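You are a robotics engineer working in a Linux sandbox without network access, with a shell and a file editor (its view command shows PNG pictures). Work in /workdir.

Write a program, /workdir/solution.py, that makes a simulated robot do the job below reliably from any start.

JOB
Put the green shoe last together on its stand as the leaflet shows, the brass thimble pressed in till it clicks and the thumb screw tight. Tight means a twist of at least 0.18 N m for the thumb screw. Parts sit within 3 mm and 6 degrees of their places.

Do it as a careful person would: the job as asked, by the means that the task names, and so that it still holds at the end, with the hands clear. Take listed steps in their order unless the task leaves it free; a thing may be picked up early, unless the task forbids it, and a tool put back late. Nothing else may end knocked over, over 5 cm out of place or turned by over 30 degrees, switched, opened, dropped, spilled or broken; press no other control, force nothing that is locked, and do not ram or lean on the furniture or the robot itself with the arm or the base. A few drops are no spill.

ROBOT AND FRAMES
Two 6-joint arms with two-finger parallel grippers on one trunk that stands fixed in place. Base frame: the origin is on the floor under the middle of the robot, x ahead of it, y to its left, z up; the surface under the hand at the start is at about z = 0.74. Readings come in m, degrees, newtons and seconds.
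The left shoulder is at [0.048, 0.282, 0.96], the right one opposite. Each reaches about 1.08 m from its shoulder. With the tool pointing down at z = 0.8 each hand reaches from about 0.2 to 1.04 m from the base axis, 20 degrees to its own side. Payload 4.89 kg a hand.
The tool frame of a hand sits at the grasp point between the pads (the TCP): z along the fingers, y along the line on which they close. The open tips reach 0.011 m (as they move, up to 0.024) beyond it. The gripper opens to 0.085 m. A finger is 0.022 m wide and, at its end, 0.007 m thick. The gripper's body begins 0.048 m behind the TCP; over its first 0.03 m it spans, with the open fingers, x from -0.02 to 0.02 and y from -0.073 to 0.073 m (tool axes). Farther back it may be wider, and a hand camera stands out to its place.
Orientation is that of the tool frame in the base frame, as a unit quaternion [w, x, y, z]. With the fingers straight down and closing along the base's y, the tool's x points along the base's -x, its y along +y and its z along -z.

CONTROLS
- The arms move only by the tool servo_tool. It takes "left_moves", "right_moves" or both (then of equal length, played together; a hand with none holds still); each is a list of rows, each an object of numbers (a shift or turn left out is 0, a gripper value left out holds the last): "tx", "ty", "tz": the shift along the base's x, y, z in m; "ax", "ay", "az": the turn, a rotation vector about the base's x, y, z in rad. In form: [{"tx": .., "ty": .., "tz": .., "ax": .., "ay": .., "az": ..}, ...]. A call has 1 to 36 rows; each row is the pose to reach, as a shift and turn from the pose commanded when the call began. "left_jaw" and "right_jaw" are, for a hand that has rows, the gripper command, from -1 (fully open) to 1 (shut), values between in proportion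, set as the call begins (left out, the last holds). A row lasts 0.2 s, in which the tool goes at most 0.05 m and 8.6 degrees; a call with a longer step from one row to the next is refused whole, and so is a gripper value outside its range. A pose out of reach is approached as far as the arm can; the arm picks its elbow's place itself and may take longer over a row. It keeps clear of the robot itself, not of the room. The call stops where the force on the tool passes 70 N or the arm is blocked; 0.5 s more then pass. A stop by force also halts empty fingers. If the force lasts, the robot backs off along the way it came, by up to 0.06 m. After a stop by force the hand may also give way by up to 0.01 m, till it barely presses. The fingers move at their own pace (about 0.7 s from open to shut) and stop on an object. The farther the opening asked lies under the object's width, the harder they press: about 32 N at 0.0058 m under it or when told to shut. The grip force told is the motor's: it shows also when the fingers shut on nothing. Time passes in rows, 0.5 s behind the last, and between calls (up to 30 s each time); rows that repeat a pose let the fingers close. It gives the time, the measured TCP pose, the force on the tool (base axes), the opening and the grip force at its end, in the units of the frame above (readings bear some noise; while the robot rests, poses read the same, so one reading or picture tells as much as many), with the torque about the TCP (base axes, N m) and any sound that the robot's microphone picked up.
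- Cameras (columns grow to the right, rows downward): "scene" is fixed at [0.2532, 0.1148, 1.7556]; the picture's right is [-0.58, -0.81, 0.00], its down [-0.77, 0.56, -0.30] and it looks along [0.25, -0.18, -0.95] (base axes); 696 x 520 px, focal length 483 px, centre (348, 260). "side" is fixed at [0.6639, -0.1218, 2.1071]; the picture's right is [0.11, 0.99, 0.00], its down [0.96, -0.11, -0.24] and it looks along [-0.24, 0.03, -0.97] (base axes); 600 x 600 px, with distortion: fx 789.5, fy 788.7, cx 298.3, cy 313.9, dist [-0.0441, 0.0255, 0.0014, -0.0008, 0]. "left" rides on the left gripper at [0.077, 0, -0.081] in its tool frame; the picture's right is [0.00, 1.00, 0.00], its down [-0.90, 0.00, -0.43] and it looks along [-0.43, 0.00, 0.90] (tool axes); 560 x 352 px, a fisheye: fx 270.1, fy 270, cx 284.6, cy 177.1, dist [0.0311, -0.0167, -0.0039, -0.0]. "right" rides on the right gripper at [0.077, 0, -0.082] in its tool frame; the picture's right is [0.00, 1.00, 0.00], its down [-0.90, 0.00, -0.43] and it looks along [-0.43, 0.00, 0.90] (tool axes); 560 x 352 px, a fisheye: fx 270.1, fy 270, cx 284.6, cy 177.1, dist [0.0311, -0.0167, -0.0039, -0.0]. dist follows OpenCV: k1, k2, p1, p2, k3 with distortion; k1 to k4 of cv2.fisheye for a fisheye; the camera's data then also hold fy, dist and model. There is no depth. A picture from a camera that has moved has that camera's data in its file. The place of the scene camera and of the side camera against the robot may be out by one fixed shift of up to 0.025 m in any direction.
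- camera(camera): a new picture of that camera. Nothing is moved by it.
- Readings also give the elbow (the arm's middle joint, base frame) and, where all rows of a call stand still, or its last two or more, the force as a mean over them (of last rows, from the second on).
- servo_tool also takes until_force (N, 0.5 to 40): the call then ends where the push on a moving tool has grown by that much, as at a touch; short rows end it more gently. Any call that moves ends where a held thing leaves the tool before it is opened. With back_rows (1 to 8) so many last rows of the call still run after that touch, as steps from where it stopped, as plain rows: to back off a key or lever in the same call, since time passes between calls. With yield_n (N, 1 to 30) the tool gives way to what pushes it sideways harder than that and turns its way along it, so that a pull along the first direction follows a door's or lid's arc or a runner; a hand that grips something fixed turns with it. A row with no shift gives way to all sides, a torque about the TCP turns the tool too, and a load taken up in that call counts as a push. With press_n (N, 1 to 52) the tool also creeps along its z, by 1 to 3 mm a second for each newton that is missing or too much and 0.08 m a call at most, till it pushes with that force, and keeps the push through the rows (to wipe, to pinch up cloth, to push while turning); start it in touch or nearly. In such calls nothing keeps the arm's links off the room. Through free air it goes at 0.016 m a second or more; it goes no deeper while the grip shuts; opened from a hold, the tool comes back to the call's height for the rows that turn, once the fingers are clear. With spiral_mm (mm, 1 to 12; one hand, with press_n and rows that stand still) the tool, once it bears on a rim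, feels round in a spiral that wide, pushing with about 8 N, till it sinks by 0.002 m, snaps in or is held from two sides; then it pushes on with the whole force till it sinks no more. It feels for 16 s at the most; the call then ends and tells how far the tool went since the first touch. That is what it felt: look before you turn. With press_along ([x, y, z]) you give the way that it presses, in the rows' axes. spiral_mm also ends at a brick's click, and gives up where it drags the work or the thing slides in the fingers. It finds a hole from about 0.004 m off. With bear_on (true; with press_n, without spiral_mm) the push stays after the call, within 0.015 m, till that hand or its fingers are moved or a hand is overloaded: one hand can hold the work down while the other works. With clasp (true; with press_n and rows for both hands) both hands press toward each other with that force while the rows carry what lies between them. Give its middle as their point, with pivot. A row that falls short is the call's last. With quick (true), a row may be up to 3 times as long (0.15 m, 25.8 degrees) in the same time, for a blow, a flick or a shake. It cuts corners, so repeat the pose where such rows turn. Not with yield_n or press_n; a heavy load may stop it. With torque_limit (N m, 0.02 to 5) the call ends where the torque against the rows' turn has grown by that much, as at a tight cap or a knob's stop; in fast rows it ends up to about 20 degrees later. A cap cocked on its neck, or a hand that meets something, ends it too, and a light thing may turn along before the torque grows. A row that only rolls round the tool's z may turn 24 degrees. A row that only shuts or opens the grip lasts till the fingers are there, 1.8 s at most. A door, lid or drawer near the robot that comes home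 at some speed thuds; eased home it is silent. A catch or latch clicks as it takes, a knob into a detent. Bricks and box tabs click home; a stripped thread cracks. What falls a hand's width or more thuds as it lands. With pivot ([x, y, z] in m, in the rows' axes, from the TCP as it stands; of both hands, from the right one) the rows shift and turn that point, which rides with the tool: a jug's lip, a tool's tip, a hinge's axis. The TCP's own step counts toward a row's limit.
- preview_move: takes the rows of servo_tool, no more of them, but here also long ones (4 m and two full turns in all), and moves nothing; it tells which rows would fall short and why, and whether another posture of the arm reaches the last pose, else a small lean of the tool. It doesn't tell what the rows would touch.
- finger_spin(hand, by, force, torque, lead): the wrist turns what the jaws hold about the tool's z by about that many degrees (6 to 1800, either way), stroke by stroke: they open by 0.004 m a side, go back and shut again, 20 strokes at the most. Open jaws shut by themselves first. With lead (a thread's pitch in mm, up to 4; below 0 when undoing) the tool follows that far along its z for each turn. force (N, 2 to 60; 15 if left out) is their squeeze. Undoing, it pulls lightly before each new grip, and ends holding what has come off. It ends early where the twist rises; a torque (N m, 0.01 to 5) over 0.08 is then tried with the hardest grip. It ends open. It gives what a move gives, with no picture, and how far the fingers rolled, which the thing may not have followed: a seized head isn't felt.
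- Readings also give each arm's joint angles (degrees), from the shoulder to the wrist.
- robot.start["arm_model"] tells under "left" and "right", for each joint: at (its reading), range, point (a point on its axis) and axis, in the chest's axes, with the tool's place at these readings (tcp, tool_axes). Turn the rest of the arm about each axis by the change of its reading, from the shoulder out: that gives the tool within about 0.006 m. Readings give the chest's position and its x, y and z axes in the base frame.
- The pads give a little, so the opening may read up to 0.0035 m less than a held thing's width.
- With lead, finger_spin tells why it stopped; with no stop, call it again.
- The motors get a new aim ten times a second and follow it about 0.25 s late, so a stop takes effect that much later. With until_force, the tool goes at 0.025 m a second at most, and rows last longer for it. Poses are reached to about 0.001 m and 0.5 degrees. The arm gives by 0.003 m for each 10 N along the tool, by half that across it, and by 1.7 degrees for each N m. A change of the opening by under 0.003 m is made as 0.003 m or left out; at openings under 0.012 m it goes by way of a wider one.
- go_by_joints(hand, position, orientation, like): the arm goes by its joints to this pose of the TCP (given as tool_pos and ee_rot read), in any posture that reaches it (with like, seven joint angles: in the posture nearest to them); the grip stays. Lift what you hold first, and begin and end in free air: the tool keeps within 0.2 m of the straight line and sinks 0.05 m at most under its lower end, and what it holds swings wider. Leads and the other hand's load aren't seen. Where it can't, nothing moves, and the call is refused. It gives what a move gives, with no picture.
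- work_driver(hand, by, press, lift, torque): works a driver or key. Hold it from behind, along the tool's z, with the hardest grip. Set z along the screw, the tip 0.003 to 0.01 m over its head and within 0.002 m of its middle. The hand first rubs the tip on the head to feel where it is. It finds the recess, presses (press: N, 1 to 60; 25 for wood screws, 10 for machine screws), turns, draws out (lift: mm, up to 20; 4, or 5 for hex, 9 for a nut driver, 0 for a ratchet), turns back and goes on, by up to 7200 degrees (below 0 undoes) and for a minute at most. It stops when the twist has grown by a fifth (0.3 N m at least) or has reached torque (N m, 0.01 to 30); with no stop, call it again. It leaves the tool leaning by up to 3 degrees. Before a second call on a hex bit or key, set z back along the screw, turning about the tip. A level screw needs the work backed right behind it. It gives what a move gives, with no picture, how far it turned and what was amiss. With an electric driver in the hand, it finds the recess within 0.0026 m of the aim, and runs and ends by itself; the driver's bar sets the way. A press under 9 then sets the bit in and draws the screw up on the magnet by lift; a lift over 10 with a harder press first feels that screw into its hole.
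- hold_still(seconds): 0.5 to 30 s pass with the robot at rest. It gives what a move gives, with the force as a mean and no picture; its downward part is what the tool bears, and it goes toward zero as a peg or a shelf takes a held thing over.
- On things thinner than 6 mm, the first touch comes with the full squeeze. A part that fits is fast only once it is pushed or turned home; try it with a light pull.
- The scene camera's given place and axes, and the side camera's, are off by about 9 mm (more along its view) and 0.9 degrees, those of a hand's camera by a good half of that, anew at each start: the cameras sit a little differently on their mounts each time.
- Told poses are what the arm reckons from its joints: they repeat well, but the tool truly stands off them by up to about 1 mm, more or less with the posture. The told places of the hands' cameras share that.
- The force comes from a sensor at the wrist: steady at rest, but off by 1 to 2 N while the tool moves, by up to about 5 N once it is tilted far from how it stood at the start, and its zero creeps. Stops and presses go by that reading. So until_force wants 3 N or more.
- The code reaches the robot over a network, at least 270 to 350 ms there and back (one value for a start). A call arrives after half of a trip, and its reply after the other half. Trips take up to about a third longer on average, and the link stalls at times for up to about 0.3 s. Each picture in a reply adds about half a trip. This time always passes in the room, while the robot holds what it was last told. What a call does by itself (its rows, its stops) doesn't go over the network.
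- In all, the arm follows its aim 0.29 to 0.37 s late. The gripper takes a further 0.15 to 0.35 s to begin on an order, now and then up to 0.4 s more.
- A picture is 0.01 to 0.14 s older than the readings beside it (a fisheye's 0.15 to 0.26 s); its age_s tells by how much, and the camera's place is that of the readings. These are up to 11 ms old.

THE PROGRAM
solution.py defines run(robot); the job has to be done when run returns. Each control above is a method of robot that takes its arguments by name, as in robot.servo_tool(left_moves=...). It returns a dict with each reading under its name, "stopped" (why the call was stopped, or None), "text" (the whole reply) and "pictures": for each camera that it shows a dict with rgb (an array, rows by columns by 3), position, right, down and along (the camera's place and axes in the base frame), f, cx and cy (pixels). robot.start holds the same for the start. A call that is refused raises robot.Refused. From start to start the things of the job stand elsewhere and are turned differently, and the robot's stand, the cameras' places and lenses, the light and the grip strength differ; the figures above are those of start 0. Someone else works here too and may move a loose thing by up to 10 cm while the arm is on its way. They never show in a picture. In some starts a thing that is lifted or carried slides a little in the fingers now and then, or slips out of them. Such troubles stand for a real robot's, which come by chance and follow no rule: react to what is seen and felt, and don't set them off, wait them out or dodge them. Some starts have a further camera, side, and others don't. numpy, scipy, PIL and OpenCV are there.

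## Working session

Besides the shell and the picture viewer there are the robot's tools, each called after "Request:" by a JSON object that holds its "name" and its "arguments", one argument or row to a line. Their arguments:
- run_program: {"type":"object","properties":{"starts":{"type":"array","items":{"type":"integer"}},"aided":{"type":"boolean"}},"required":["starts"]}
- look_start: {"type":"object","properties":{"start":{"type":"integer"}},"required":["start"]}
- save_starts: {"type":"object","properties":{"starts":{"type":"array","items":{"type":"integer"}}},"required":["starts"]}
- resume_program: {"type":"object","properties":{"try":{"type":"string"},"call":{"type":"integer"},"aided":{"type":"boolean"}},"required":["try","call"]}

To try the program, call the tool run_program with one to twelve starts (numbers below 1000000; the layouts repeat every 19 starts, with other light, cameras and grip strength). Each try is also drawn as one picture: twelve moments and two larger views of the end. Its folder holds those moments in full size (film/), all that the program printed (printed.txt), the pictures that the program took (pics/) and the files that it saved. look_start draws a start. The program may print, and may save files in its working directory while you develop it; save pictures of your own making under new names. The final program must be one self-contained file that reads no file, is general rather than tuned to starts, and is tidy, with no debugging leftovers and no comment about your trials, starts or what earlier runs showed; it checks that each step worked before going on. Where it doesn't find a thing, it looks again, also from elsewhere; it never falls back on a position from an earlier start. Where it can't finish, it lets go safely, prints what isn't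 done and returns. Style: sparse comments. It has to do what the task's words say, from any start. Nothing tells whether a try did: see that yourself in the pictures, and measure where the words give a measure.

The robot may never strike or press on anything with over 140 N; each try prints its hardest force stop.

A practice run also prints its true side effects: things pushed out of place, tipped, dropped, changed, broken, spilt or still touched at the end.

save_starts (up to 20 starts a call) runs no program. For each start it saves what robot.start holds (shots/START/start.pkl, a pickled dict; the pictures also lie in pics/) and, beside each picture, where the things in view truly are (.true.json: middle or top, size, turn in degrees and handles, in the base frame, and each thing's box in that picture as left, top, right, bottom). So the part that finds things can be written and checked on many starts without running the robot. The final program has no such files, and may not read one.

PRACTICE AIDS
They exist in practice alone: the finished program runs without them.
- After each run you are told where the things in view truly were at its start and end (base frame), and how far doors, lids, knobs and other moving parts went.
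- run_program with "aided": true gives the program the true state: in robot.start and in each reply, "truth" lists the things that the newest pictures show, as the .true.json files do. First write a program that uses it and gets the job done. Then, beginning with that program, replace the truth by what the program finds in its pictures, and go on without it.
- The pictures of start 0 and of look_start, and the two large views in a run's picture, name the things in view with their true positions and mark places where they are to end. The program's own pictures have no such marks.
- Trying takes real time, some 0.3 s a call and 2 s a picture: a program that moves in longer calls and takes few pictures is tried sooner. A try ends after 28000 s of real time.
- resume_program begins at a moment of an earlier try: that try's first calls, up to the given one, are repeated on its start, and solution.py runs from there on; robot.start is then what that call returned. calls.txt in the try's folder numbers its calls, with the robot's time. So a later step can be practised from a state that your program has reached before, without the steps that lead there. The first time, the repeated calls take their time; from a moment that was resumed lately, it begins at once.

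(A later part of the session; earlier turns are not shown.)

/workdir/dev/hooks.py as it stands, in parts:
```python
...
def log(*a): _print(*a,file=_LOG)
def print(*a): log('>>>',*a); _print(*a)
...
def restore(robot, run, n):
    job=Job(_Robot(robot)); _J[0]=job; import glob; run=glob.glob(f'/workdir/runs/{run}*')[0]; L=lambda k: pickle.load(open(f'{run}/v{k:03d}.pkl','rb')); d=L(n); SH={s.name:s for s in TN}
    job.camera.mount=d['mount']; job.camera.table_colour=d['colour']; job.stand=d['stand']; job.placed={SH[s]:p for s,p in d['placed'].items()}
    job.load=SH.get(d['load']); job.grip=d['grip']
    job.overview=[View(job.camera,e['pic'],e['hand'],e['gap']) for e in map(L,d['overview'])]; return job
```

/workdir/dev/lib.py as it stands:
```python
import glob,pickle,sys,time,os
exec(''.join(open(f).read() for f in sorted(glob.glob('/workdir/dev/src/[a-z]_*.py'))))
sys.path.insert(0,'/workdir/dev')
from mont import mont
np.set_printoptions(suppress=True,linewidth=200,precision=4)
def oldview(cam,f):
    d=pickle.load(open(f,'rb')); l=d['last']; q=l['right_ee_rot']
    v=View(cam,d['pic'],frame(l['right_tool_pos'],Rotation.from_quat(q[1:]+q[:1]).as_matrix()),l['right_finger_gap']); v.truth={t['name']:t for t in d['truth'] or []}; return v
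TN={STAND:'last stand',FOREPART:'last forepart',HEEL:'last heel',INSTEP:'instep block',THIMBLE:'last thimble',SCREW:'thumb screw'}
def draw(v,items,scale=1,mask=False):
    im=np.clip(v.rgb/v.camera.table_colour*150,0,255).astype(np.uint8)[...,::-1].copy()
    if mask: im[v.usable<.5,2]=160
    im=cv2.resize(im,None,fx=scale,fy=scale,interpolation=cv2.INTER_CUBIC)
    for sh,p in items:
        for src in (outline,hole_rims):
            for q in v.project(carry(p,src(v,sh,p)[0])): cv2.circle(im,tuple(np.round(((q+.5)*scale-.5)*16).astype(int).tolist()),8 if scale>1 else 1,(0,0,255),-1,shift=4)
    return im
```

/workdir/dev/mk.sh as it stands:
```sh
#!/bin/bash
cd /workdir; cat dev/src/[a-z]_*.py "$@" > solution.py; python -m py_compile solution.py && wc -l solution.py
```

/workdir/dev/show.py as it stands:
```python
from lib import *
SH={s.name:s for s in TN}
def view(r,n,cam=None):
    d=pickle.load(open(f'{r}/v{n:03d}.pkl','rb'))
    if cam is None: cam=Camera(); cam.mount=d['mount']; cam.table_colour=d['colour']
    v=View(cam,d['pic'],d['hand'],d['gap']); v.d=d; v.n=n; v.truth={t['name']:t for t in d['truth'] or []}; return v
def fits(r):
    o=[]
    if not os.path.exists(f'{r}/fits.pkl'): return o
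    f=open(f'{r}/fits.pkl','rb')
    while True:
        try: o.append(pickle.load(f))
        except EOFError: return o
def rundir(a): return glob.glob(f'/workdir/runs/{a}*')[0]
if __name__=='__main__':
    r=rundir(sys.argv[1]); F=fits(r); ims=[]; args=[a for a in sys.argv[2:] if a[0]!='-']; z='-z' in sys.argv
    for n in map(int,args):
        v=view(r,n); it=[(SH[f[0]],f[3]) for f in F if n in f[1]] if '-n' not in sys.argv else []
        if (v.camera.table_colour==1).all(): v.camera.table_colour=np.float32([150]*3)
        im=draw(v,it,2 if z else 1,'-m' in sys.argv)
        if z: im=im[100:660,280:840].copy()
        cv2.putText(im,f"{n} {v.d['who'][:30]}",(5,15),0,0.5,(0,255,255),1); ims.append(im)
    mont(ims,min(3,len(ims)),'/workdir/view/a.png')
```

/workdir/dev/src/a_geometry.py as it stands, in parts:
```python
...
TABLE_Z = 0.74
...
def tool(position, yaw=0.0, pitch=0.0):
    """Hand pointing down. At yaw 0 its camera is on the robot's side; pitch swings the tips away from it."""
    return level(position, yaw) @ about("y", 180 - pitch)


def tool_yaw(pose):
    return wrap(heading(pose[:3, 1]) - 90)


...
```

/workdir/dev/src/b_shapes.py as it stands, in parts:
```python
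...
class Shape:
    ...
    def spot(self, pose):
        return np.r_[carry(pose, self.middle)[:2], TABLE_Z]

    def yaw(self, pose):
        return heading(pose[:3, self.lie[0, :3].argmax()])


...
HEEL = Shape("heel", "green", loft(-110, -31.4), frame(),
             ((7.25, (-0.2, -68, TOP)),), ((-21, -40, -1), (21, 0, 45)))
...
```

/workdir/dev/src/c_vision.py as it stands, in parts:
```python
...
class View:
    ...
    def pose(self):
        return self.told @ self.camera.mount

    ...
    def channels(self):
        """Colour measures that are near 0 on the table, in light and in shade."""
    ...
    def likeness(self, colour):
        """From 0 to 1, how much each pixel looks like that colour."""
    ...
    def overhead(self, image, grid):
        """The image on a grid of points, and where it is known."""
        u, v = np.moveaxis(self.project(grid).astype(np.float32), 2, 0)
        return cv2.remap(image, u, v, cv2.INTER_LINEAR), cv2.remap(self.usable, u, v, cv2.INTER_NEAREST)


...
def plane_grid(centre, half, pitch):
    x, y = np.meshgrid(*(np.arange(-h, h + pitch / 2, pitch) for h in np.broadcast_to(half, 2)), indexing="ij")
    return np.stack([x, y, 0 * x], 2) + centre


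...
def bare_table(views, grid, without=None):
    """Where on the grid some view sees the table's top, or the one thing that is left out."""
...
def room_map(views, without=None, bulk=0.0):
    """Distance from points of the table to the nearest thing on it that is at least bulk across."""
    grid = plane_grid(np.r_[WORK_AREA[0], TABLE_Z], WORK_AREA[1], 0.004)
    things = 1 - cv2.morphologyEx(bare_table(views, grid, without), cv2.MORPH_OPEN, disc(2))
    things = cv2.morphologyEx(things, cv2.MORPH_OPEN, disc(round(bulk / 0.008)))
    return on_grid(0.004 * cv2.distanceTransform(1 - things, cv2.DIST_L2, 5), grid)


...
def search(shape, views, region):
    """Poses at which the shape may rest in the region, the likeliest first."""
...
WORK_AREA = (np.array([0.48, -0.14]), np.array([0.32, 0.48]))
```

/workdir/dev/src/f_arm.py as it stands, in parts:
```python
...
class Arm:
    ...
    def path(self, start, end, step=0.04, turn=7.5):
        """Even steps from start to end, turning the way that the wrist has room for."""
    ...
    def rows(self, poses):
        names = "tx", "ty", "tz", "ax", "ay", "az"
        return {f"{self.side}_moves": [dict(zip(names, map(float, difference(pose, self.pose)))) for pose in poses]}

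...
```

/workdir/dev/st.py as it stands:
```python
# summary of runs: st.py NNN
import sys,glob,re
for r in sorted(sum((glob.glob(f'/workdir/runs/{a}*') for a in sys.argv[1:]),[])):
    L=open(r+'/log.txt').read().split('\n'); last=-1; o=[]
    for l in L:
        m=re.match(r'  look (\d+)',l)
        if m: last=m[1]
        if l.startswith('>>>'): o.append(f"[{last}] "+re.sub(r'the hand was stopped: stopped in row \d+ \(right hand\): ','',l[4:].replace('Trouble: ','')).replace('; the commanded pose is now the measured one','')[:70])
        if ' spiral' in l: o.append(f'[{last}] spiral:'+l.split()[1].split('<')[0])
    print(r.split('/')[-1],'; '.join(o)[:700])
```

Request:
{"name": "run_program", "arguments": {
  "starts": [29,30,32,33,35,37],
  "aided": true
}}

```text
start 29: the program ran to its end; ended at 982 s after 354 calls; force stops 1, the hardest at 70 N; side effects: none; picture: runs/021_start29/film.png
truly, at the start (base frame, m): last stand middle [0.483, -0.05, 0.757], turned 159.0 degrees; last forepart middle [0.34, -0.291, 0.762], turned 55.0 degrees; last heel middle [0.352, 0.142, 0.77], turned -93.0 degrees; instep block middle [0.484, 0.183, 0.753], turned 85.0 degrees; last thimble middle [0.379, 0.252, 0.752], turned 27.0 degrees; thumb screw middle [0.249, 0.057, 0.749], turned 176.0 degrees; toe cap middle [0.52, 0.348, 0.757], turned -87.0 degrees; side panel middle [0.443, 0.388, 0.757], turned 93.0 degrees; side panel middle [0.447, 0.3, 0.757], turned -87.0 degrees; overlay board middle [0.433, 0.344, 0.748], turned -87.0 degrees; eyestay middle [0.388, 0.341, 0.757], turned 3.0 degrees; eyestay middle [0.338, 0.339, 0.757], turned 3.0 degrees; leaflet middle [0.734, 0.57, 0.873], turned -90.0 degrees; leaflet middle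 [0.702, 0.08, 0.873], turned -90.0 degrees; parts block middle [0.33, -0.04, 0.761], turned -90.0 degrees; stitching pallet middle [0.44, 0.57, 0.752], turned -90.0 degrees
truly, at the end (base frame, m): last stand middle [0.483, -0.05, 0.757], turned 159.0 degrees; last forepart middle [0.471, -0.088, 0.78], turned 159.0 degrees; last heel middle [0.506, 0.011, 0.788], turned 159.0 degrees; instep block middle [0.482, -0.047, 0.804], turned 161.0 degrees; last thimble middle [0.508, 0.013, 0.81], turned -28.0 degrees; thumb screw middle [0.483, -0.041, 0.809], turned 100.0 degrees; stitching pallet middle [0.44, 0.57, 0.752], turned -90.0 degrees; clamp button middle [0.28, 0.51, 0.746], turned -90.0 degrees; side panel middle [0.443, 0.388, 0.757], turned 93.0 degrees; parts block middle [0.33, -0.04, 0.761], turned -90.0 degrees; eyestay middle [0.388, 0.341, 0.757], turned 3.0 degrees; eyestay middle [0.338, 0.339, 0.757], turned 3.0 degrees; overlay board middle [0.433, 0.344, 0.748], turned -87.0 degrees; toe cap middle [0.52, 0.348, 0.757], turned -87.0 degrees; side panel middle [0.447, 0.3, 0.757], turned -87.0 degrees; leaflet middle [0.734, 0.57, 0.873], turned -90.0 degrees
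Trouble: the hand was stopped: stopped in row 19 (right hand): the force on the tool passed its limit at 70 N (the readings are from after the stop); the commanded pose is now the measured one
Trouble: the hand was stopped: stopped in row 6 (right hand): the held thing left the tool; the commanded pose is now the measured one
The last is put together.

start 30: the program ran to its end; ended at 857 s after 310 calls; force stops 0; side effects: none; picture: runs/021_start30/film.png
truly, at the start (base frame, m): last stand middle [0.475, -0.09, 0.757], turned -180.0 degrees; last forepart middle [0.447, -0.348, 0.762], turned -56.0 degrees; last heel middle [0.341, 0.093, 0.77], turned -74.0 degrees; instep block middle [0.494, 0.104, 0.753], turned 56.0 degrees; last thimble middle [0.297, 0.012, 0.749], turned -117.0 degrees; thumb screw middle [0.279, -0.176, 0.749], turned 102.0 degrees; leaflet middle [0.719, -0.094, 0.873], turned -91.0 degrees; toe cap middle [0.532, 0.28, 0.757], turned -90.0 degrees; side panel middle [0.457, 0.236, 0.757], turned -90.0 degrees; side panel middle [0.457, 0.324, 0.757], turned 90.0 degrees; overlay board middle [0.445, 0.28, 0.748], turned -90.0 degrees; eyestay middle [0.4, 0.28, 0.757], turned 0.0 degrees; leaflet middle [0.734, 0.52, 0.873], turned -90.0 degrees; eyestay middle [0.35, 0.28, 0.757], turned 0.0 degrees
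truly, at the end (base frame, m): last stand middle [0.475, -0.09, 0.757], turned 180.0 degrees; last forepart middle [0.476, -0.13, 0.78], turned 180.0 degrees; last heel middle [0.475, -0.025, 0.788], turned 180.0 degrees; instep block middle [0.473, -0.088, 0.804], turned 180.0 degrees; last thimble middle [0.476, -0.022, 0.81], turned 86.0 degrees; thumb screw middle [0.472, -0.082, 0.809], turned -154.0 degrees; stitching pallet middle [0.44, 0.52, 0.752], turned -90.0 degrees; parts block middle [0.33, -0.09, 0.761], turned -90.0 degrees; clamp button middle [0.28, 0.46, 0.746], turned -90.0 degrees; mesh vamp middle [0.44, 0.77, 0.759], turned -90.0 degrees; side panel middle [0.457, 0.324, 0.757], turned 90.0 degrees; vamp rest middle [0.435, 0.77, 0.748], turned -90.0 degrees; leaflet middle [0.734, 0.52, 0.873], turned -90.0 degrees; eyestay middle [0.4, 0.28, 0.757], turned 0.0 degrees; eyestay middle [0.35, 0.28, 0.757], turned 0.0 degrees; leaflet middle [0.719, -0.094, 0.873], turned -91.0 degrees
Trouble: the thumb screw didn't stay as it was laid
The last is put together.

start 32: the program ran to its end; ended at 805 s after 271 calls; force stops 0; side effects: none; picture: runs/021_start32/film.png
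truly, at the start (base frame, m): last stand middle [0.552, -0.09, 0.757], turned 6.0 degrees; last forepart middle [0.403, -0.371, 0.762], turned 175.0 degrees; last heel middle [0.353, 0.114, 0.77], turned -135.0 degrees; instep block middle [0.502, 0.113, 0.753], turned -154.0 degrees; last thimble middle [0.424, -0.144, 0.749], turned -32.0 degrees; thumb screw middle [0.43, 0.019, 0.749], turned 55.0 degrees; leaflet middle [0.761, -0.019, 0.873], turned -91.0 degrees; toe cap middle [0.582, 0.33, 0.757], turned -90.0 degrees; side panel middle [0.507, 0.286, 0.757], turned -90.0 degrees; overlay board middle [0.495, 0.33, 0.748], turned -90.0 degrees; side panel middle [0.507, 0.374, 0.757], turned 90.0 degrees; eyestay middle [0.45, 0.33, 0.757], turned 0.0 degrees; eyestay middle [0.4, 0.33, 0.757], turned 0.0 degrees; parts block middle [0.38, -0.04, 0.761], turned -90.0 degrees
truly, at the end (base frame, m): last stand middle [0.552, -0.09, 0.757], turned 6.0 degrees; last forepart middle [0.546, -0.051, 0.78], turned 6.0 degrees; last heel middle [0.558, -0.154, 0.788], turned 6.0 degrees; instep block middle [0.553, -0.092, 0.804], turned 5.0 degrees; last thimble middle [0.558, -0.158, 0.81], turned 88.0 degrees; thumb screw middle [0.555, -0.098, 0.809], turned 122.0 degrees; clamp button middle [0.33, 0.51, 0.746], turned -90.0 degrees; stitching pallet middle [0.49, 0.57, 0.752], turned -90.0 degrees; parts block middle [0.38, -0.04, 0.761], turned -90.0 degrees; side panel middle [0.507, 0.374, 0.757], turned 90.0 degrees; eyestay middle [0.4, 0.33, 0.757], turned 0.0 degrees; eyestay middle [0.45, 0.33, 0.757], turned 0.0 degrees; overlay board middle [0.495, 0.33, 0.748], turned -90.0 degrees; toe cap middle [0.582, 0.33, 0.757], turned -90.0 degrees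; mesh vamp middle [0.49, 0.82, 0.759], turned -90.0 degrees; side panel middle [0.507, 0.286, 0.757], turned -90.0 degrees
The last is put together.

start 33: the program ran to its end; ended at 873 s after 296 calls; force stops 0; side effects: none; picture: runs/021_start33/film.png
truly, at the start (base frame, m): last stand middle [0.527, -0.061, 0.757], turned 169.0 degrees; last forepart middle [0.462, -0.32, 0.762], turned -156.0 degrees; last heel middle [0.371, 0.119, 0.77], turned -69.0 degrees; instep block middle [0.515, 0.133, 0.753], turned 114.0 degrees; last thimble middle [0.321, -0.191, 0.749], turned 175.0 degrees; thumb screw middle [0.637, 0.148, 0.749], turned 53.0 degrees; side panel middle [0.507, 0.286, 0.757], turned -90.0 degrees; toe cap middle [0.582, 0.33, 0.757], turned -90.0 degrees; leaflet middle [0.736, -0.14, 0.873], turned -92.0 degrees; eyestay middle [0.45, 0.33, 0.757], turned 0.0 degrees; overlay board middle [0.495, 0.33, 0.748], turned -90.0 degrees; side panel middle [0.507, 0.374, 0.757], turned 90.0 degrees; eyestay middle [0.4, 0.33, 0.757], turned 0.0 degrees; parts block middle [0.38, -0.04, 0.761], turned -90.0 degrees
truly, at the end (base frame, m): last stand middle [0.527, -0.061, 0.757], turned 169.0 degrees; last forepart middle [0.522, -0.1, 0.78], turned 169.0 degrees; last heel middle [0.541, 0.003, 0.788], turned 170.0 degrees; instep block middle [0.527, -0.058, 0.804], turned 168.0 degrees; last thimble middle [0.541, 0.006, 0.81], turned 88.0 degrees; thumb screw middle [0.527, -0.052, 0.809], turned 150.0 degrees; clamp button middle [0.33, 0.51, 0.746], turned -90.0 degrees; stitching pallet middle [0.49, 0.57, 0.752], turned -90.0 degrees; parts block middle [0.38, -0.04, 0.761], turned -90.0 degrees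; side panel middle [0.507, 0.374, 0.757], turned 90.0 degrees; eyestay middle [0.4, 0.33, 0.757], turned 0.0 degrees; eyestay middle [0.45, 0.33, 0.757], turned 0.0 degrees; overlay board middle [0.495, 0.33, 0.748], turned -90.0 degrees; leaflet middle [0.736, -0.14, 0.873], turned -92.0 degrees; toe cap middle [0.582, 0.33, 0.757], turned -90.0 degrees; mesh vamp middle [0.49, 0.82, 0.759], turned -90.0 degrees
The last is put together.

start 35: the program ran to its end; ended at 943 s after 345 calls; force stops 0; side effects: none; picture: runs/021_start35/film.png
truly, at the start (base frame, m): last stand middle [0.45, -0.103, 0.757], turned -176.0 degrees; last forepart middle [0.465, -0.474, 0.762], turned -138.0 degrees; last heel middle [0.306, -0.01, 0.77], turned -62.0 degrees; instep block middle [0.578, 0.009, 0.753], turned 61.0 degrees; last thimble middle [0.412, 0.064, 0.749], turned 117.0 degrees; thumb screw middle [0.557, -0.155, 0.749], turned -168.0 degrees; leaflet middle [0.734, -0.19, 0.873], turned -90.0 degrees; leaflet middle [0.734, 0.42, 0.873], turned -90.0 degrees; toe cap middle [0.532, 0.18, 0.757], turned -90.0 degrees; side panel middle [0.457, 0.224, 0.757], turned 90.0 degrees; side panel middle [0.457, 0.136, 0.757], turned -90.0 degrees; overlay board middle [0.445, 0.18, 0.748], turned -90.0 degrees; eyestay middle [0.4, 0.18, 0.757], turned 0.0 degrees; stitching pallet middle [0.44, 0.42, 0.752], turned -90.0 degrees
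truly, at the end (base frame, m): last stand middle [0.45, -0.103, 0.757], turned -176.0 degrees; last forepart middle [0.455, -0.142, 0.78], turned -176.0 degrees; last heel middle [0.445, -0.039, 0.788], turned -176.0 degrees; instep block middle [0.449, -0.102, 0.804], turned -176.0 degrees; last thimble middle [0.445, -0.036, 0.81], turned -103.0 degrees; thumb screw middle [0.447, -0.095, 0.809], turned 127.0 degrees; parts block middle [0.33, -0.19, 0.761], turned -90.0 degrees; mesh vamp middle [0.44, 0.67, 0.759], turned -90.0 degrees; vamp rest middle [0.435, 0.67, 0.748], turned -90.0 degrees; stitching pallet middle [0.44, 0.42, 0.752], turned -90.0 degrees; leaflet middle [0.734, -0.19, 0.873], turned -90.0 degrees; clamp button middle [0.28, 0.36, 0.746], turned -90.0 degrees; leaflet middle [0.734, 0.42, 0.873], turned -90.0 degrees; side panel middle [0.457, 0.224, 0.757], turned 90.0 degrees
Trouble: the hand was stopped: stopped in row 30 (right hand): the held thing left the tool; the commanded pose is now the measured one
Trouble: the thimble didn't stay as it was laid
The last is put together.

start 37: the program ran to its end; ended at 871 s after 302 calls; force stops 0; side effects: none; picture: runs/021_start37/film.png
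truly, at the start (base frame, m): last stand middle [0.562, -0.128, 0.757], turned 171.0 degrees; last forepart middle [0.379, -0.335, 0.762], turned -118.0 degrees; last heel middle [0.372, 0.025, 0.77], turned 65.0 degrees; instep block middle [0.485, 0.063, 0.753], turned -60.0 degrees; last thimble middle [0.504, 0.134, 0.749], turned 82.0 degrees; thumb screw middle [0.559, -0.493, 0.749], turned -72.0 degrees; leaflet middle [0.775, -0.13, 0.873], turned -91.0 degrees; toe cap middle [0.582, 0.23, 0.757], turned -90.0 degrees; leaflet middle [0.784, 0.47, 0.873], turned -90.0 degrees; side panel middle [0.507, 0.274, 0.757], turned 90.0 degrees; side panel middle [0.507, 0.186, 0.757], turned -90.0 degrees; overlay board middle [0.495, 0.23, 0.748], turned -90.0 degrees; eyestay middle [0.45, 0.23, 0.757], turned 0.0 degrees; eyestay middle [0.4, 0.23, 0.757], turned 0.0 degrees; stitching pallet middle [0.49, 0.47, 0.752], turned -90.0 degrees; parts block middle [0.38, -0.14, 0.761], turned -90.0 degrees
truly, at the end (base frame, m): last stand middle [0.562, -0.128, 0.757], turned 171.0 degrees; last forepart middle [0.558, -0.168, 0.78], turned 171.0 degrees; last heel middle [0.571, -0.064, 0.788], turned 172.0 degrees; instep block middle [0.561, -0.126, 0.804], turned 172.0 degrees; last thimble middle [0.572, -0.061, 0.81], turned -32.0 degrees; thumb screw middle [0.561, -0.12, 0.809], turned 126.0 degrees; parts block middle [0.38, -0.14, 0.761], turned -90.0 degrees; stitching pallet middle [0.49, 0.47, 0.752], turned -90.0 degrees; clamp button middle [0.33, 0.41, 0.746], turned -90.0 degrees; mesh vamp middle [0.49, 0.72, 0.759], turned -90.0 degrees; vamp rest middle [0.485, 0.72, 0.748], turned -90.0 degrees; side panel middle [0.507, 0.274,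 0.757], turned 90.0 degrees; eyestay middle [0.4, 0.23, 0.757], turned 0.0 degrees; leaflet middle [0.775, -0.13, 0.873], turned -91.0 degrees; eyestay middle [0.45, 0.23, 0.757], turned 0.0 degrees
Trouble: the hand was stopped: stopped in row 10 (right hand): the held thing left the tool; the commanded pose is now the measured one
The last is put together.
```

```bash
cd /workdir/dev; python st.py 021; grep -n -B12 -A3 "passed its limit" ../runs/021_start29/log.txt | grep -v "^.*line " | cut -c1-220 | head -30; grep -n -i "force" ../runs/021_start29/calls.txt | grep -i stop | head -3 | cut -c1-200
```

```text
021_start29 [19] the force on the tool passed its limit at 70 N (the readings are from ; [41] the held thing left the tool; [71] spiral:set_pin; [85] The last is put together.
021_start30 [53] the thumb screw didn't stay as it was laid; [71] The last is put together.
021_start32 [57] spiral:set_pin; [58] The last is put together.
021_start33 [58] The last is put together.
021_start35 [23] spiral:lower_home; [41] the held thing left the tool; [57] the thimble didn't stay as it was laid; [87] The last is put together.
021_start37 [40] the held thing left the tool; [73] spiral:set_pin; [74] The last is put together.
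20-  fit forepart watch_load<fit_part share=0.95 change=[ 0.   0.2  0.4 -0.2 -0.5  0.4] 
21-  92s lower_home<g [6] ok=False off=[0.  0.6 4.5] z=0.7932 F=[-0.3, -0.1, -2.1] gap=0.0712 
22-  look 16 watch_load<lower_home true in hand [ 9.1 -3.  13.3] tilt 0 yaw-hand 89
23-  fit forepart watch_load<lower_home share=0.90 change=[-0.1  0.4  0.1  0.6  0.2 -0. ] 
24-  fit forepart watch_load<lower_home share=0.90 change=[-0.2  0.4  0.1  0.6  0.2  0. ] 
25-  fit forepart watch_load<lower_home share=0.90 change=[-0.2  0.4  0.1  0.6  0.2  0. ] 
26-  lower_home -> 1.0
27-  fit stand inspect<fit_part share=0.99 change=[-0.2  0.1 -2.7 -0.   0.  -0. ] on stand=[-0.2  0.1 -2.7 -0.   0.  -0. ]
28-  fit forepart inspect<fit_part share=0.87 change=[ 0.2 -0.3 -0.1  0.2  0.1 -0.9] on stand=[ 0.3 -0.4  0.7  0.2  0.1 -0.8]
29-  search heel [(0.71, [324.0, -276.0]), (0.67, [348.0, 144.0]), (0.5, [480.0, 198.0]), (0.27, [615.0, 198.0])]
30-  look 19 close_look<find_resting 
31-  locate heel sure=0.12 at [480.4 187.2 740. ] yaw 103.5 moved 11
32:  124s travel<close_look [] ok=False off=[-54.8   7.2  24.9] z=0.8699 F=[-3.9, -1.4, 1.1] gap=0.0772 stops so far: 1, the hardest at 70 N stopped in row 19 (right hand): the force on the tool passed its limit at 70 N 
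33:>>> Trouble: the hand was stopped: stopped in row 19 (right hand): the force on the tool passed its limit at 70 N (the readings are from after the stop); the commanded pose is now the measured one
34-  126s rise<free_hand [] ok=True off=[ 0.4  0.5 -0.4] z=0.8695 F=[-4.1, -0.5, 2.4] gap=0.0809 stops so far: 1, the hardest at 70 N 
35-  132s travel<survey [] ok=True off=[-0.3  0.2 -1. ] z=1.0440 F=[-0.6, -0.2, -0.2] gap=0.0852 stops so far: 1, the hardest at 70 N 
36-  134s survey<work [] ok=True off=[-0.2  0.1  0.2] z=1.0452 F=[-0.5, -0.3, -0.3] gap=0.0852 stops so far: 1, the hardest at 70 N 
```

```bash
cd /workdir/dev; python - <<'P'
from show import *
r=rundir('021_start29'); v=view(r,19); print(v.hand[:3,3],tool_yaw(v.hand), [(k,t['centre'],t['yaw']) for k,t in view(r,20).truth.items() if 'last' in k or 'instep' in k])
ov=[view(r,k,v.camera) for k in v.d['overview']]
for sc,p in search(HEEL,ov,WORK_AREA): print(round(sc,2),HEEL.spot(p),HEEL.yaw(p))
for n in (0,3,12,20,23): print(n,[(k,t['centre']) for k,t in view(r,n).truth.items() if 'heel' in k])
P
grep -n "servo_tool" ../runs/021_start29/calls.txt | sed -n 36,48p | cut -c1-150; python show.py 021_start29 2 3 19 -n; ls ../runs/021_start29/film
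```

```text
[0.4798 0.1982 0.8449] 9.756178513013197 [('last stand', [0.483, -0.05, 0.757], 159.0), ('last forepart', [0.471, -0.087, 0.78], 159.0), ('last heel', [0.352, 0.142, 0.77], -93.0), ('instep block', [0.484, 0.183, 0.753], 85.0), ('last thimble', [0.379, 0.252, 0.752], 27.0)]
0.71 [ 0.3243 -0.2757  0.74  ] -109.99999999999999
0.67 [0.3482 0.1443 0.74  ] -100.0
0.5 [0.4802 0.1984 0.74  ] -170.0
0.27 [0.6151 0.198  0.74  ] 180.0
0.25 [0.6182 0.1715 0.74  ] 9.999999999999998
0.22 [ 0.6361 -0.0686  0.74  ] 180.0
0 [('last heel', [0.352, 0.142, 0.77])]
3 [('last heel', [0.352, 0.142, 0.77])]
12 [('last heel', [0.352, 0.142, 0.77])]
20 [('last heel', [0.352, 0.142, 0.77])]
23 [('last heel', [0.352, 0.142, 0.77])]
62:62 126.0 s servo_tool
63:63 131.8 s servo_tool
64:64 134.2 s servo_tool
66:66 137.3 s servo_tool
68:68 140.2 s servo_tool
70:70 143.4 s servo_tool
72:72 146.6 s servo_tool
74:74 149.7 s servo_tool
76:76 153.1 s servo_tool
78:78 157.8 s servo_tool
80:80 163.2 s servo_tool
81:81 166.4 s servo_tool
85:85 173.2 s servo_tool
00_0s.png
01_38s.png
02_67s.png
03_106s.png
04_153s.png
05_215s.png
06_271s.png
07_384s.png
08_543s.png
09_709s.png
10_842s.png
11_982s.png
```

View /workdir/view/a.png

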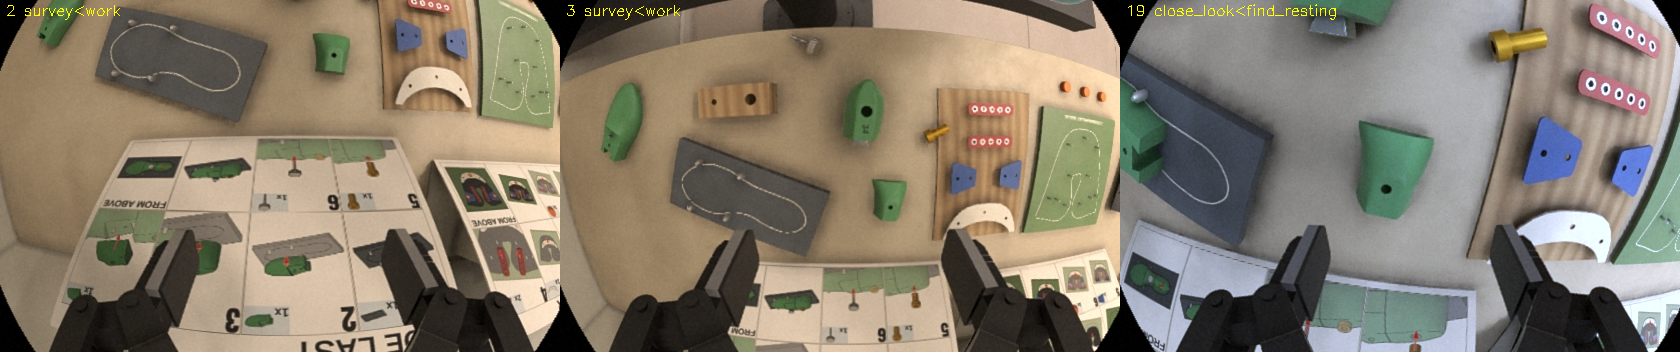

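```bash
cd /workdir/dev; python - <<'P'
from show import *
r=rundir('021_start29'); v=view(r,19)
ov=[view(r,k,v.camera) for k in v.d['overview']]; R=room_map(ov,bulk=0.104)
for sc,p in search(HEEL,ov,WORK_AREA): print(round(sc,2),HEEL.spot(p),HEEL.yaw(p),R(HEEL.spot(p)[None]))
grid=plane_grid(np.r_[WORK_AREA[0],TABLE_Z],WORK_AREA[1],0.004)
bare=bare_table(ov,grid); big=R(grid)<0.001
im=np.dstack([bare*200,bare*200,np.maximum(bare*200,big*160)]).astype(np.uint8)
L=[cv2.resize(im[::-1,::-1],None,fx=2,fy=2,interpolation=cv2.INTER_NEAREST)]+[np.dstack([np.uint8(255*ov[k].likeness('table'))]*3)[:322] for k in (2,3)]
cv2.imwrite('/workdir/view/a.png',np.concatenate(L,1)); print(v.camera.table_colour)
for n in (0,3,5,8,19,21): w=view(r,n); print(n,w.rgb[100:140,260:300].reshape(-1,3).mean(0))
P
sed -n 50,62p ../runs/021_start29/calls.txt
```

```text
0.71 [ 0.3243 -0.2757  0.74  ] -109.99999999999999 [0.1138]
0.67 [0.3482 0.1443 0.74  ] -100.0 [0.1117]
0.5 [0.4802 0.1984 0.74  ] -170.0 [0.0656]
0.27 [0.6151 0.198  0.74  ] 180.0 [0.]
0.25 [0.6182 0.1715 0.74  ] 9.999999999999998 [0.]
0.22 [ 0.6361 -0.0686  0.74  ] 180.0 [0.0174]
[158.6468 135.7631 104.8089]
0 [175.2    150.3181 116.5906]
3 [98.1481 96.9869 68.1019]
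5 [154.1719 131.9069 100.9025]
8 [79.3425 75.0094 68.9294]
19 [138.5075 129.3812  96.0812]
21 [165.9706 142.3506 110.8781]
50 100.3 s servo_tool
51 100.7 s camera
52 105.7 s servo_tool
53 108.8 s servo_tool
54 109.2 s camera
55 111.5 s preview_move
56 111.9 s preview_move
57 112.2 s preview_move
58 118.2 s servo_tool
59 118.5 s camera
60 119.4 s preview_move
61 124.0 s servo_tool
62 126.0 s servo_tool
```

View /workdir/view/a.png

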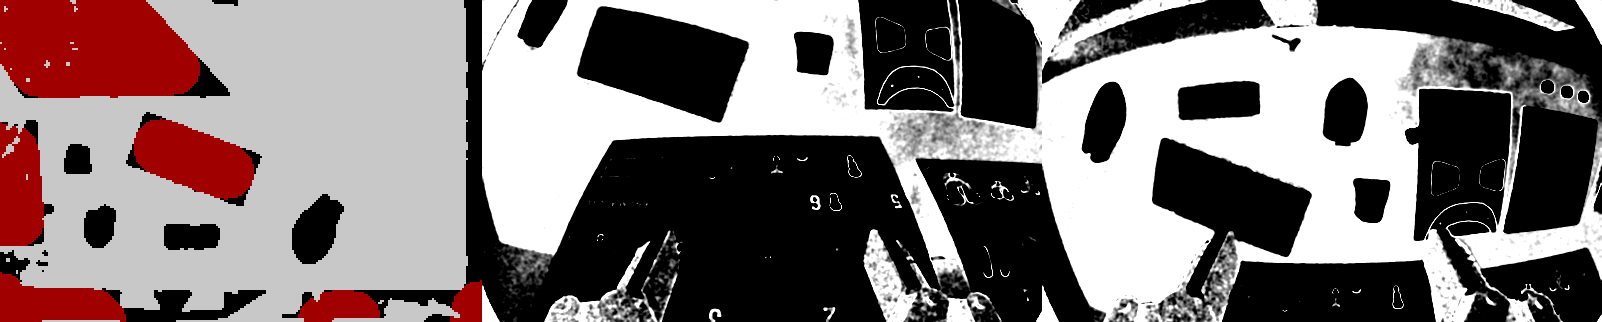

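```bash
cd /workdir/dev; cat > r4.py <<'E'
def run(robot):
    job=restore(robot,'021_start29',18); a=job.arm; log(a.pose[:3,3],tool_yaw(a.pose),robot.start['right_joint angles'] if 'right_joint angles' in robot.start else list(robot.start))
    for p,yaw in (((0.324,-0.276),70),((0.348,0.144),80)):
        t=tool((*p,0.845),yaw)
        for step,turn in ((0.2,45),(0.1,20),(0.05,8)):
            P=a.path(a.pose,t,step,turn); log(len(P),robot.preview_move(**a.rows(P))['text'][:400])
        log(robot.preview_move(**a.rows([t]))['text'][:400])
E
./mk.sh dev/hooks.py dev/r4.py
```

```text
1450 solution.py
```

Request:
{"name": "resume_program", "arguments": {
  "try": "021_start29",
  "call": 53
}}

```text
start 29: the program ran to its end; ended at 112 s after 8 calls; force stops 0; side effects: none; picture: runs/022_start29/film.png
truly, at the start (base frame, m): last stand middle [0.483, -0.05, 0.757], turned 159.0 degrees; last forepart middle [0.34, -0.291, 0.762], turned 55.0 degrees; last heel middle [0.352, 0.142, 0.77], turned -93.0 degrees; instep block middle [0.484, 0.183, 0.753], turned 85.0 degrees; last thimble middle [0.379, 0.252, 0.752], turned 27.0 degrees; thumb screw middle [0.249, 0.057, 0.749], turned 176.0 degrees; toe cap middle [0.52, 0.348, 0.757], turned -87.0 degrees; side panel middle [0.443, 0.388, 0.757], turned 93.0 degrees; side panel middle [0.447, 0.3, 0.757], turned -87.0 degrees; overlay board middle [0.433, 0.344, 0.748], turned -87.0 degrees; eyestay middle [0.388, 0.341, 0.757], turned 3.0 degrees; eyestay middle [0.338, 0.339, 0.757], turned 3.0 degrees; leaflet middle [0.734, 0.57, 0.873], turned -90.0 degrees; leaflet middle [0.702, 0.08, 0.873], turned -90.0 degrees; parts block middle [0.33, -0.04, 0.761], turned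 -90.0 degrees; stitching pallet middle [0.44, 0.57, 0.752], turned -90.0 degrees
truly, at the end (base frame, m): last stand middle [0.483, -0.05, 0.757], turned 159.0 degrees; last forepart middle [0.471, -0.087, 0.78], turned 159.0 degrees; last heel middle [0.352, 0.142, 0.77], turned -93.0 degrees; instep block middle [0.484, 0.183, 0.753], turned 85.0 degrees; last thimble middle [0.379, 0.252, 0.752], turned 27.0 degrees; thumb screw middle [0.249, 0.057, 0.749], turned 176.0 degrees; parts block middle [0.33, -0.04, 0.761], turned -90.0 degrees; leaflet middle [0.702, 0.08, 0.873], turned -90.0 degrees; stitching pallet middle [0.44, 0.57, 0.752], turned -90.0 degrees; clamp button middle [0.28, 0.51, 0.746], turned -90.0 degrees; side panel middle [0.443, 0.388, 0.757], turned 93.0 degrees; side panel middle [0.447, 0.3, 0.757], turned -87.0 degrees; eyestay middle [0.388, 0.341, 0.757], turned 3.0 degrees; eyestay middle [0.338, 0.339, 0.757], turned 3.0 degrees; overlay board middle [0.433, 0.344, 0.748], turned -87.0 degrees; toe cap middle [0.52, 0.348, 0.757], turned -87.0 degrees
```

```bash
cd /workdir; cat runs/022*/log.txt
```

```text
[ 0.49 -0.04  0.9 ] -110.36320963766221 [28.4, 18.6, 0.0, 106.2, 125.0, 90.2, 138.7]
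5 right hand would fall short: row 5 (row 5: joint 6 at its end (1 is at the shoulder); short by 0.02 m and 120.0 degrees; another posture of the arm reaches the last pose)
10 right hand would fall short: row 10 (row 10: joint 6 at its end (1 is at the shoulder); short by 0.009 m and 118.0 degrees; another posture of the arm reaches the last pose)
23 right hand would fall short: row 23 (row 23: joint 6 at its end (1 is at the shoulder); short by 0.003 m and 118.0 degrees; another posture of the arm reaches the last pose)
right hand would fall short: row 1 (row 1: joint 6 at its end (1 is at the shoulder); short by 0.227 m and 140.0 degrees; another posture of the arm reaches the last pose)
5 right hand would fall short: row 5 (row 5: joint 6 at its end (1 is at the shoulder); short by 0.024 m and 153.0 degrees; another posture of the arm reaches the last pose)
10 right hand would fall short: row 10 (row 10: joint 6 at its end (1 is at the shoulder); short by 0.013 m and 154.0 degrees; another posture of the arm reaches the last pose)
24 right hand would fall short: row 23, 24 (row 23: joint 6 at its end (1 is at the shoulder); short by 0.005 m and 162.0 degrees; another posture of the arm reaches the last pose)
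right hand would fall short: row 1 (row 1: joint 6 at its end (1 is at the shoulder); short by 0.191 m and 137.0 degrees; another posture of the arm reaches the last pose)
```

```bash
cd /workdir/dev; for r in ../runs/021*; do echo $(basename $r) $(grep -h "^  search" $r/log.txt | sed -E 's/  search (...)[^[]*\[\(([0-9.]+)[^)]*\)(, \(([0-9.]+))?.*/\1:\2,\4/') "|" $(grep -h "^  locate " $r/log.txt | sed -E 's/  locate (....).*sure=([0-9.]+).*/\1:\2/'); done
python - <<'P'
from show import *
r=rundir('021_start29'); v=view(r,19); ov=[view(r,k,v.camera) for k in v.d['overview']]
print([t for t in ov[2].truth.values() if t['name']=='leaflet'],[t for t in ov[2].d['truth'] if t['name']=='leaflet'])
for s in np.arange(0.3,0.62,0.04):
  best=[]
  for foot in np.arange(0.595,0.62,0.003):
    y,z=np.meshgrid(np.arange(-0.05,0.2,0.002),np.arange(0.0,0.2,0.002)); g=np.stack([foot+s*z,y,TABLE_Z+z],2)
    M=[w.overhead(w.channels['light'],g) for w in (ov[1],ov[2],ov[3],ov[4])]; c=[]
    for a in range(4):
        for b in range(a):
            k=(M[a][1]>0)&(M[b][1]>0)
            if k.sum()>1500: c.append(np.corrcoef(M[a][0][k],M[b][0][k])[0,1])
    best.append((round(np.mean(c),2),round(foot,3)))
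  print(round(s,2),max(best))
P
```

```text
021_start29 sta:0.93,0.41 for:0.92,0.47 hee:0.71,0.67 hee:0.8,0.69 ins:0.91,0.65 thi:0.58, thu:0.39,0.17 | fore:0.91 heel:0.12 heel:0.95 heel:0.94 inst:0.92 thim:0.80 thum:0.48 thum:0.53 thum:0.52
021_start30 sta:0.86,0.38 for:0.93,0.57 hee:0.9,0.71 ins:0.89,0.62 thi:0.64, thu:0.52,0.23 | fore:0.90 heel:0.96 inst:0.92 thim:0.76 thim:0.76 thum:0.59 thum:0.61 thum:0.53
021_start32 sta:0.86,0.46 for:0.89,0.53 hee:0.8,0.71 ins:0.89,0.7 thi:0.62, thu:0.59,0.22 | fore:0.90 heel:0.93 inst:0.93 thim:0.66 thim:0.78 thum:0.48 thum:0.43 thum:0.61
021_start33 sta:0.91,0.4 for:0.91,0.57 hee:0.85,0.69 ins:0.91,0.64 thi:0.58, thu:0.48,0.16 | fore:0.95 fore:0.91 heel:0.96 inst:0.87 thim:0.75 thim:0.74 thum:0.53 thum:0.45 thum:0.61
021_start35 sta:0.9,0.41 for:0.92,0.63 hee:0.91,0.67 ins:0.93,0.61 thi:0.63, thu:0.54,0.31 | fore:0.92 heel:0.96 inst:0.94 thim:0.81 thim:0.76 thim:0.80 thum:0.58 thum:0.50 thum:0.50
021_start37 sta:0.94,0.45 for:0.92,0.57 hee:0.91,0.67 ins:0.93,0.62 thi:0.64, thu:0.6,0.28 | fore:0.92 heel:0.93 inst:0.92 thim:0.84 thim:0.77 thim:0.75 thum:0.61 thum:0.64 thum:0.50
[{'name': 'leaflet', 'centre': [0.734, 0.57, 0.873], 'size': [0.42, 0.193, 0.265], 'yaw': -90.0, 'tilt': 0, 'foot_top_z': [0.74, 1.005]}] [{'name': 'leaflet', 'centre': [0.702, 0.08, 0.873], 'size': [0.42, 0.193, 0.265], 'yaw': -90.0, 'tilt': 0, 'foot_top_z': [0.74, 1.005]}, {'name': 'leaflet', 'centre': [0.734, 0.57, 0.873], 'size': [0.42, 0.193, 0.265], 'yaw': -90.0, 'tilt': 0, 'foot_top_z': [0.74, 1.005]}]
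0.3 (np.float64(0.85), np.float64(0.619))
0.34 (np.float64(0.86), np.float64(0.616))
0.38 (np.float64(0.87), np.float64(0.616))
0.42 (np.float64(0.89), np.float64(0.613))
0.46 (np.float64(0.92), np.float64(0.61))
0.5 (np.float64(0.94), np.float64(0.607))
0.54 (np.float64(0.97), np.float64(0.604))
0.58 (np.float64(0.99), np.float64(0.601))
```

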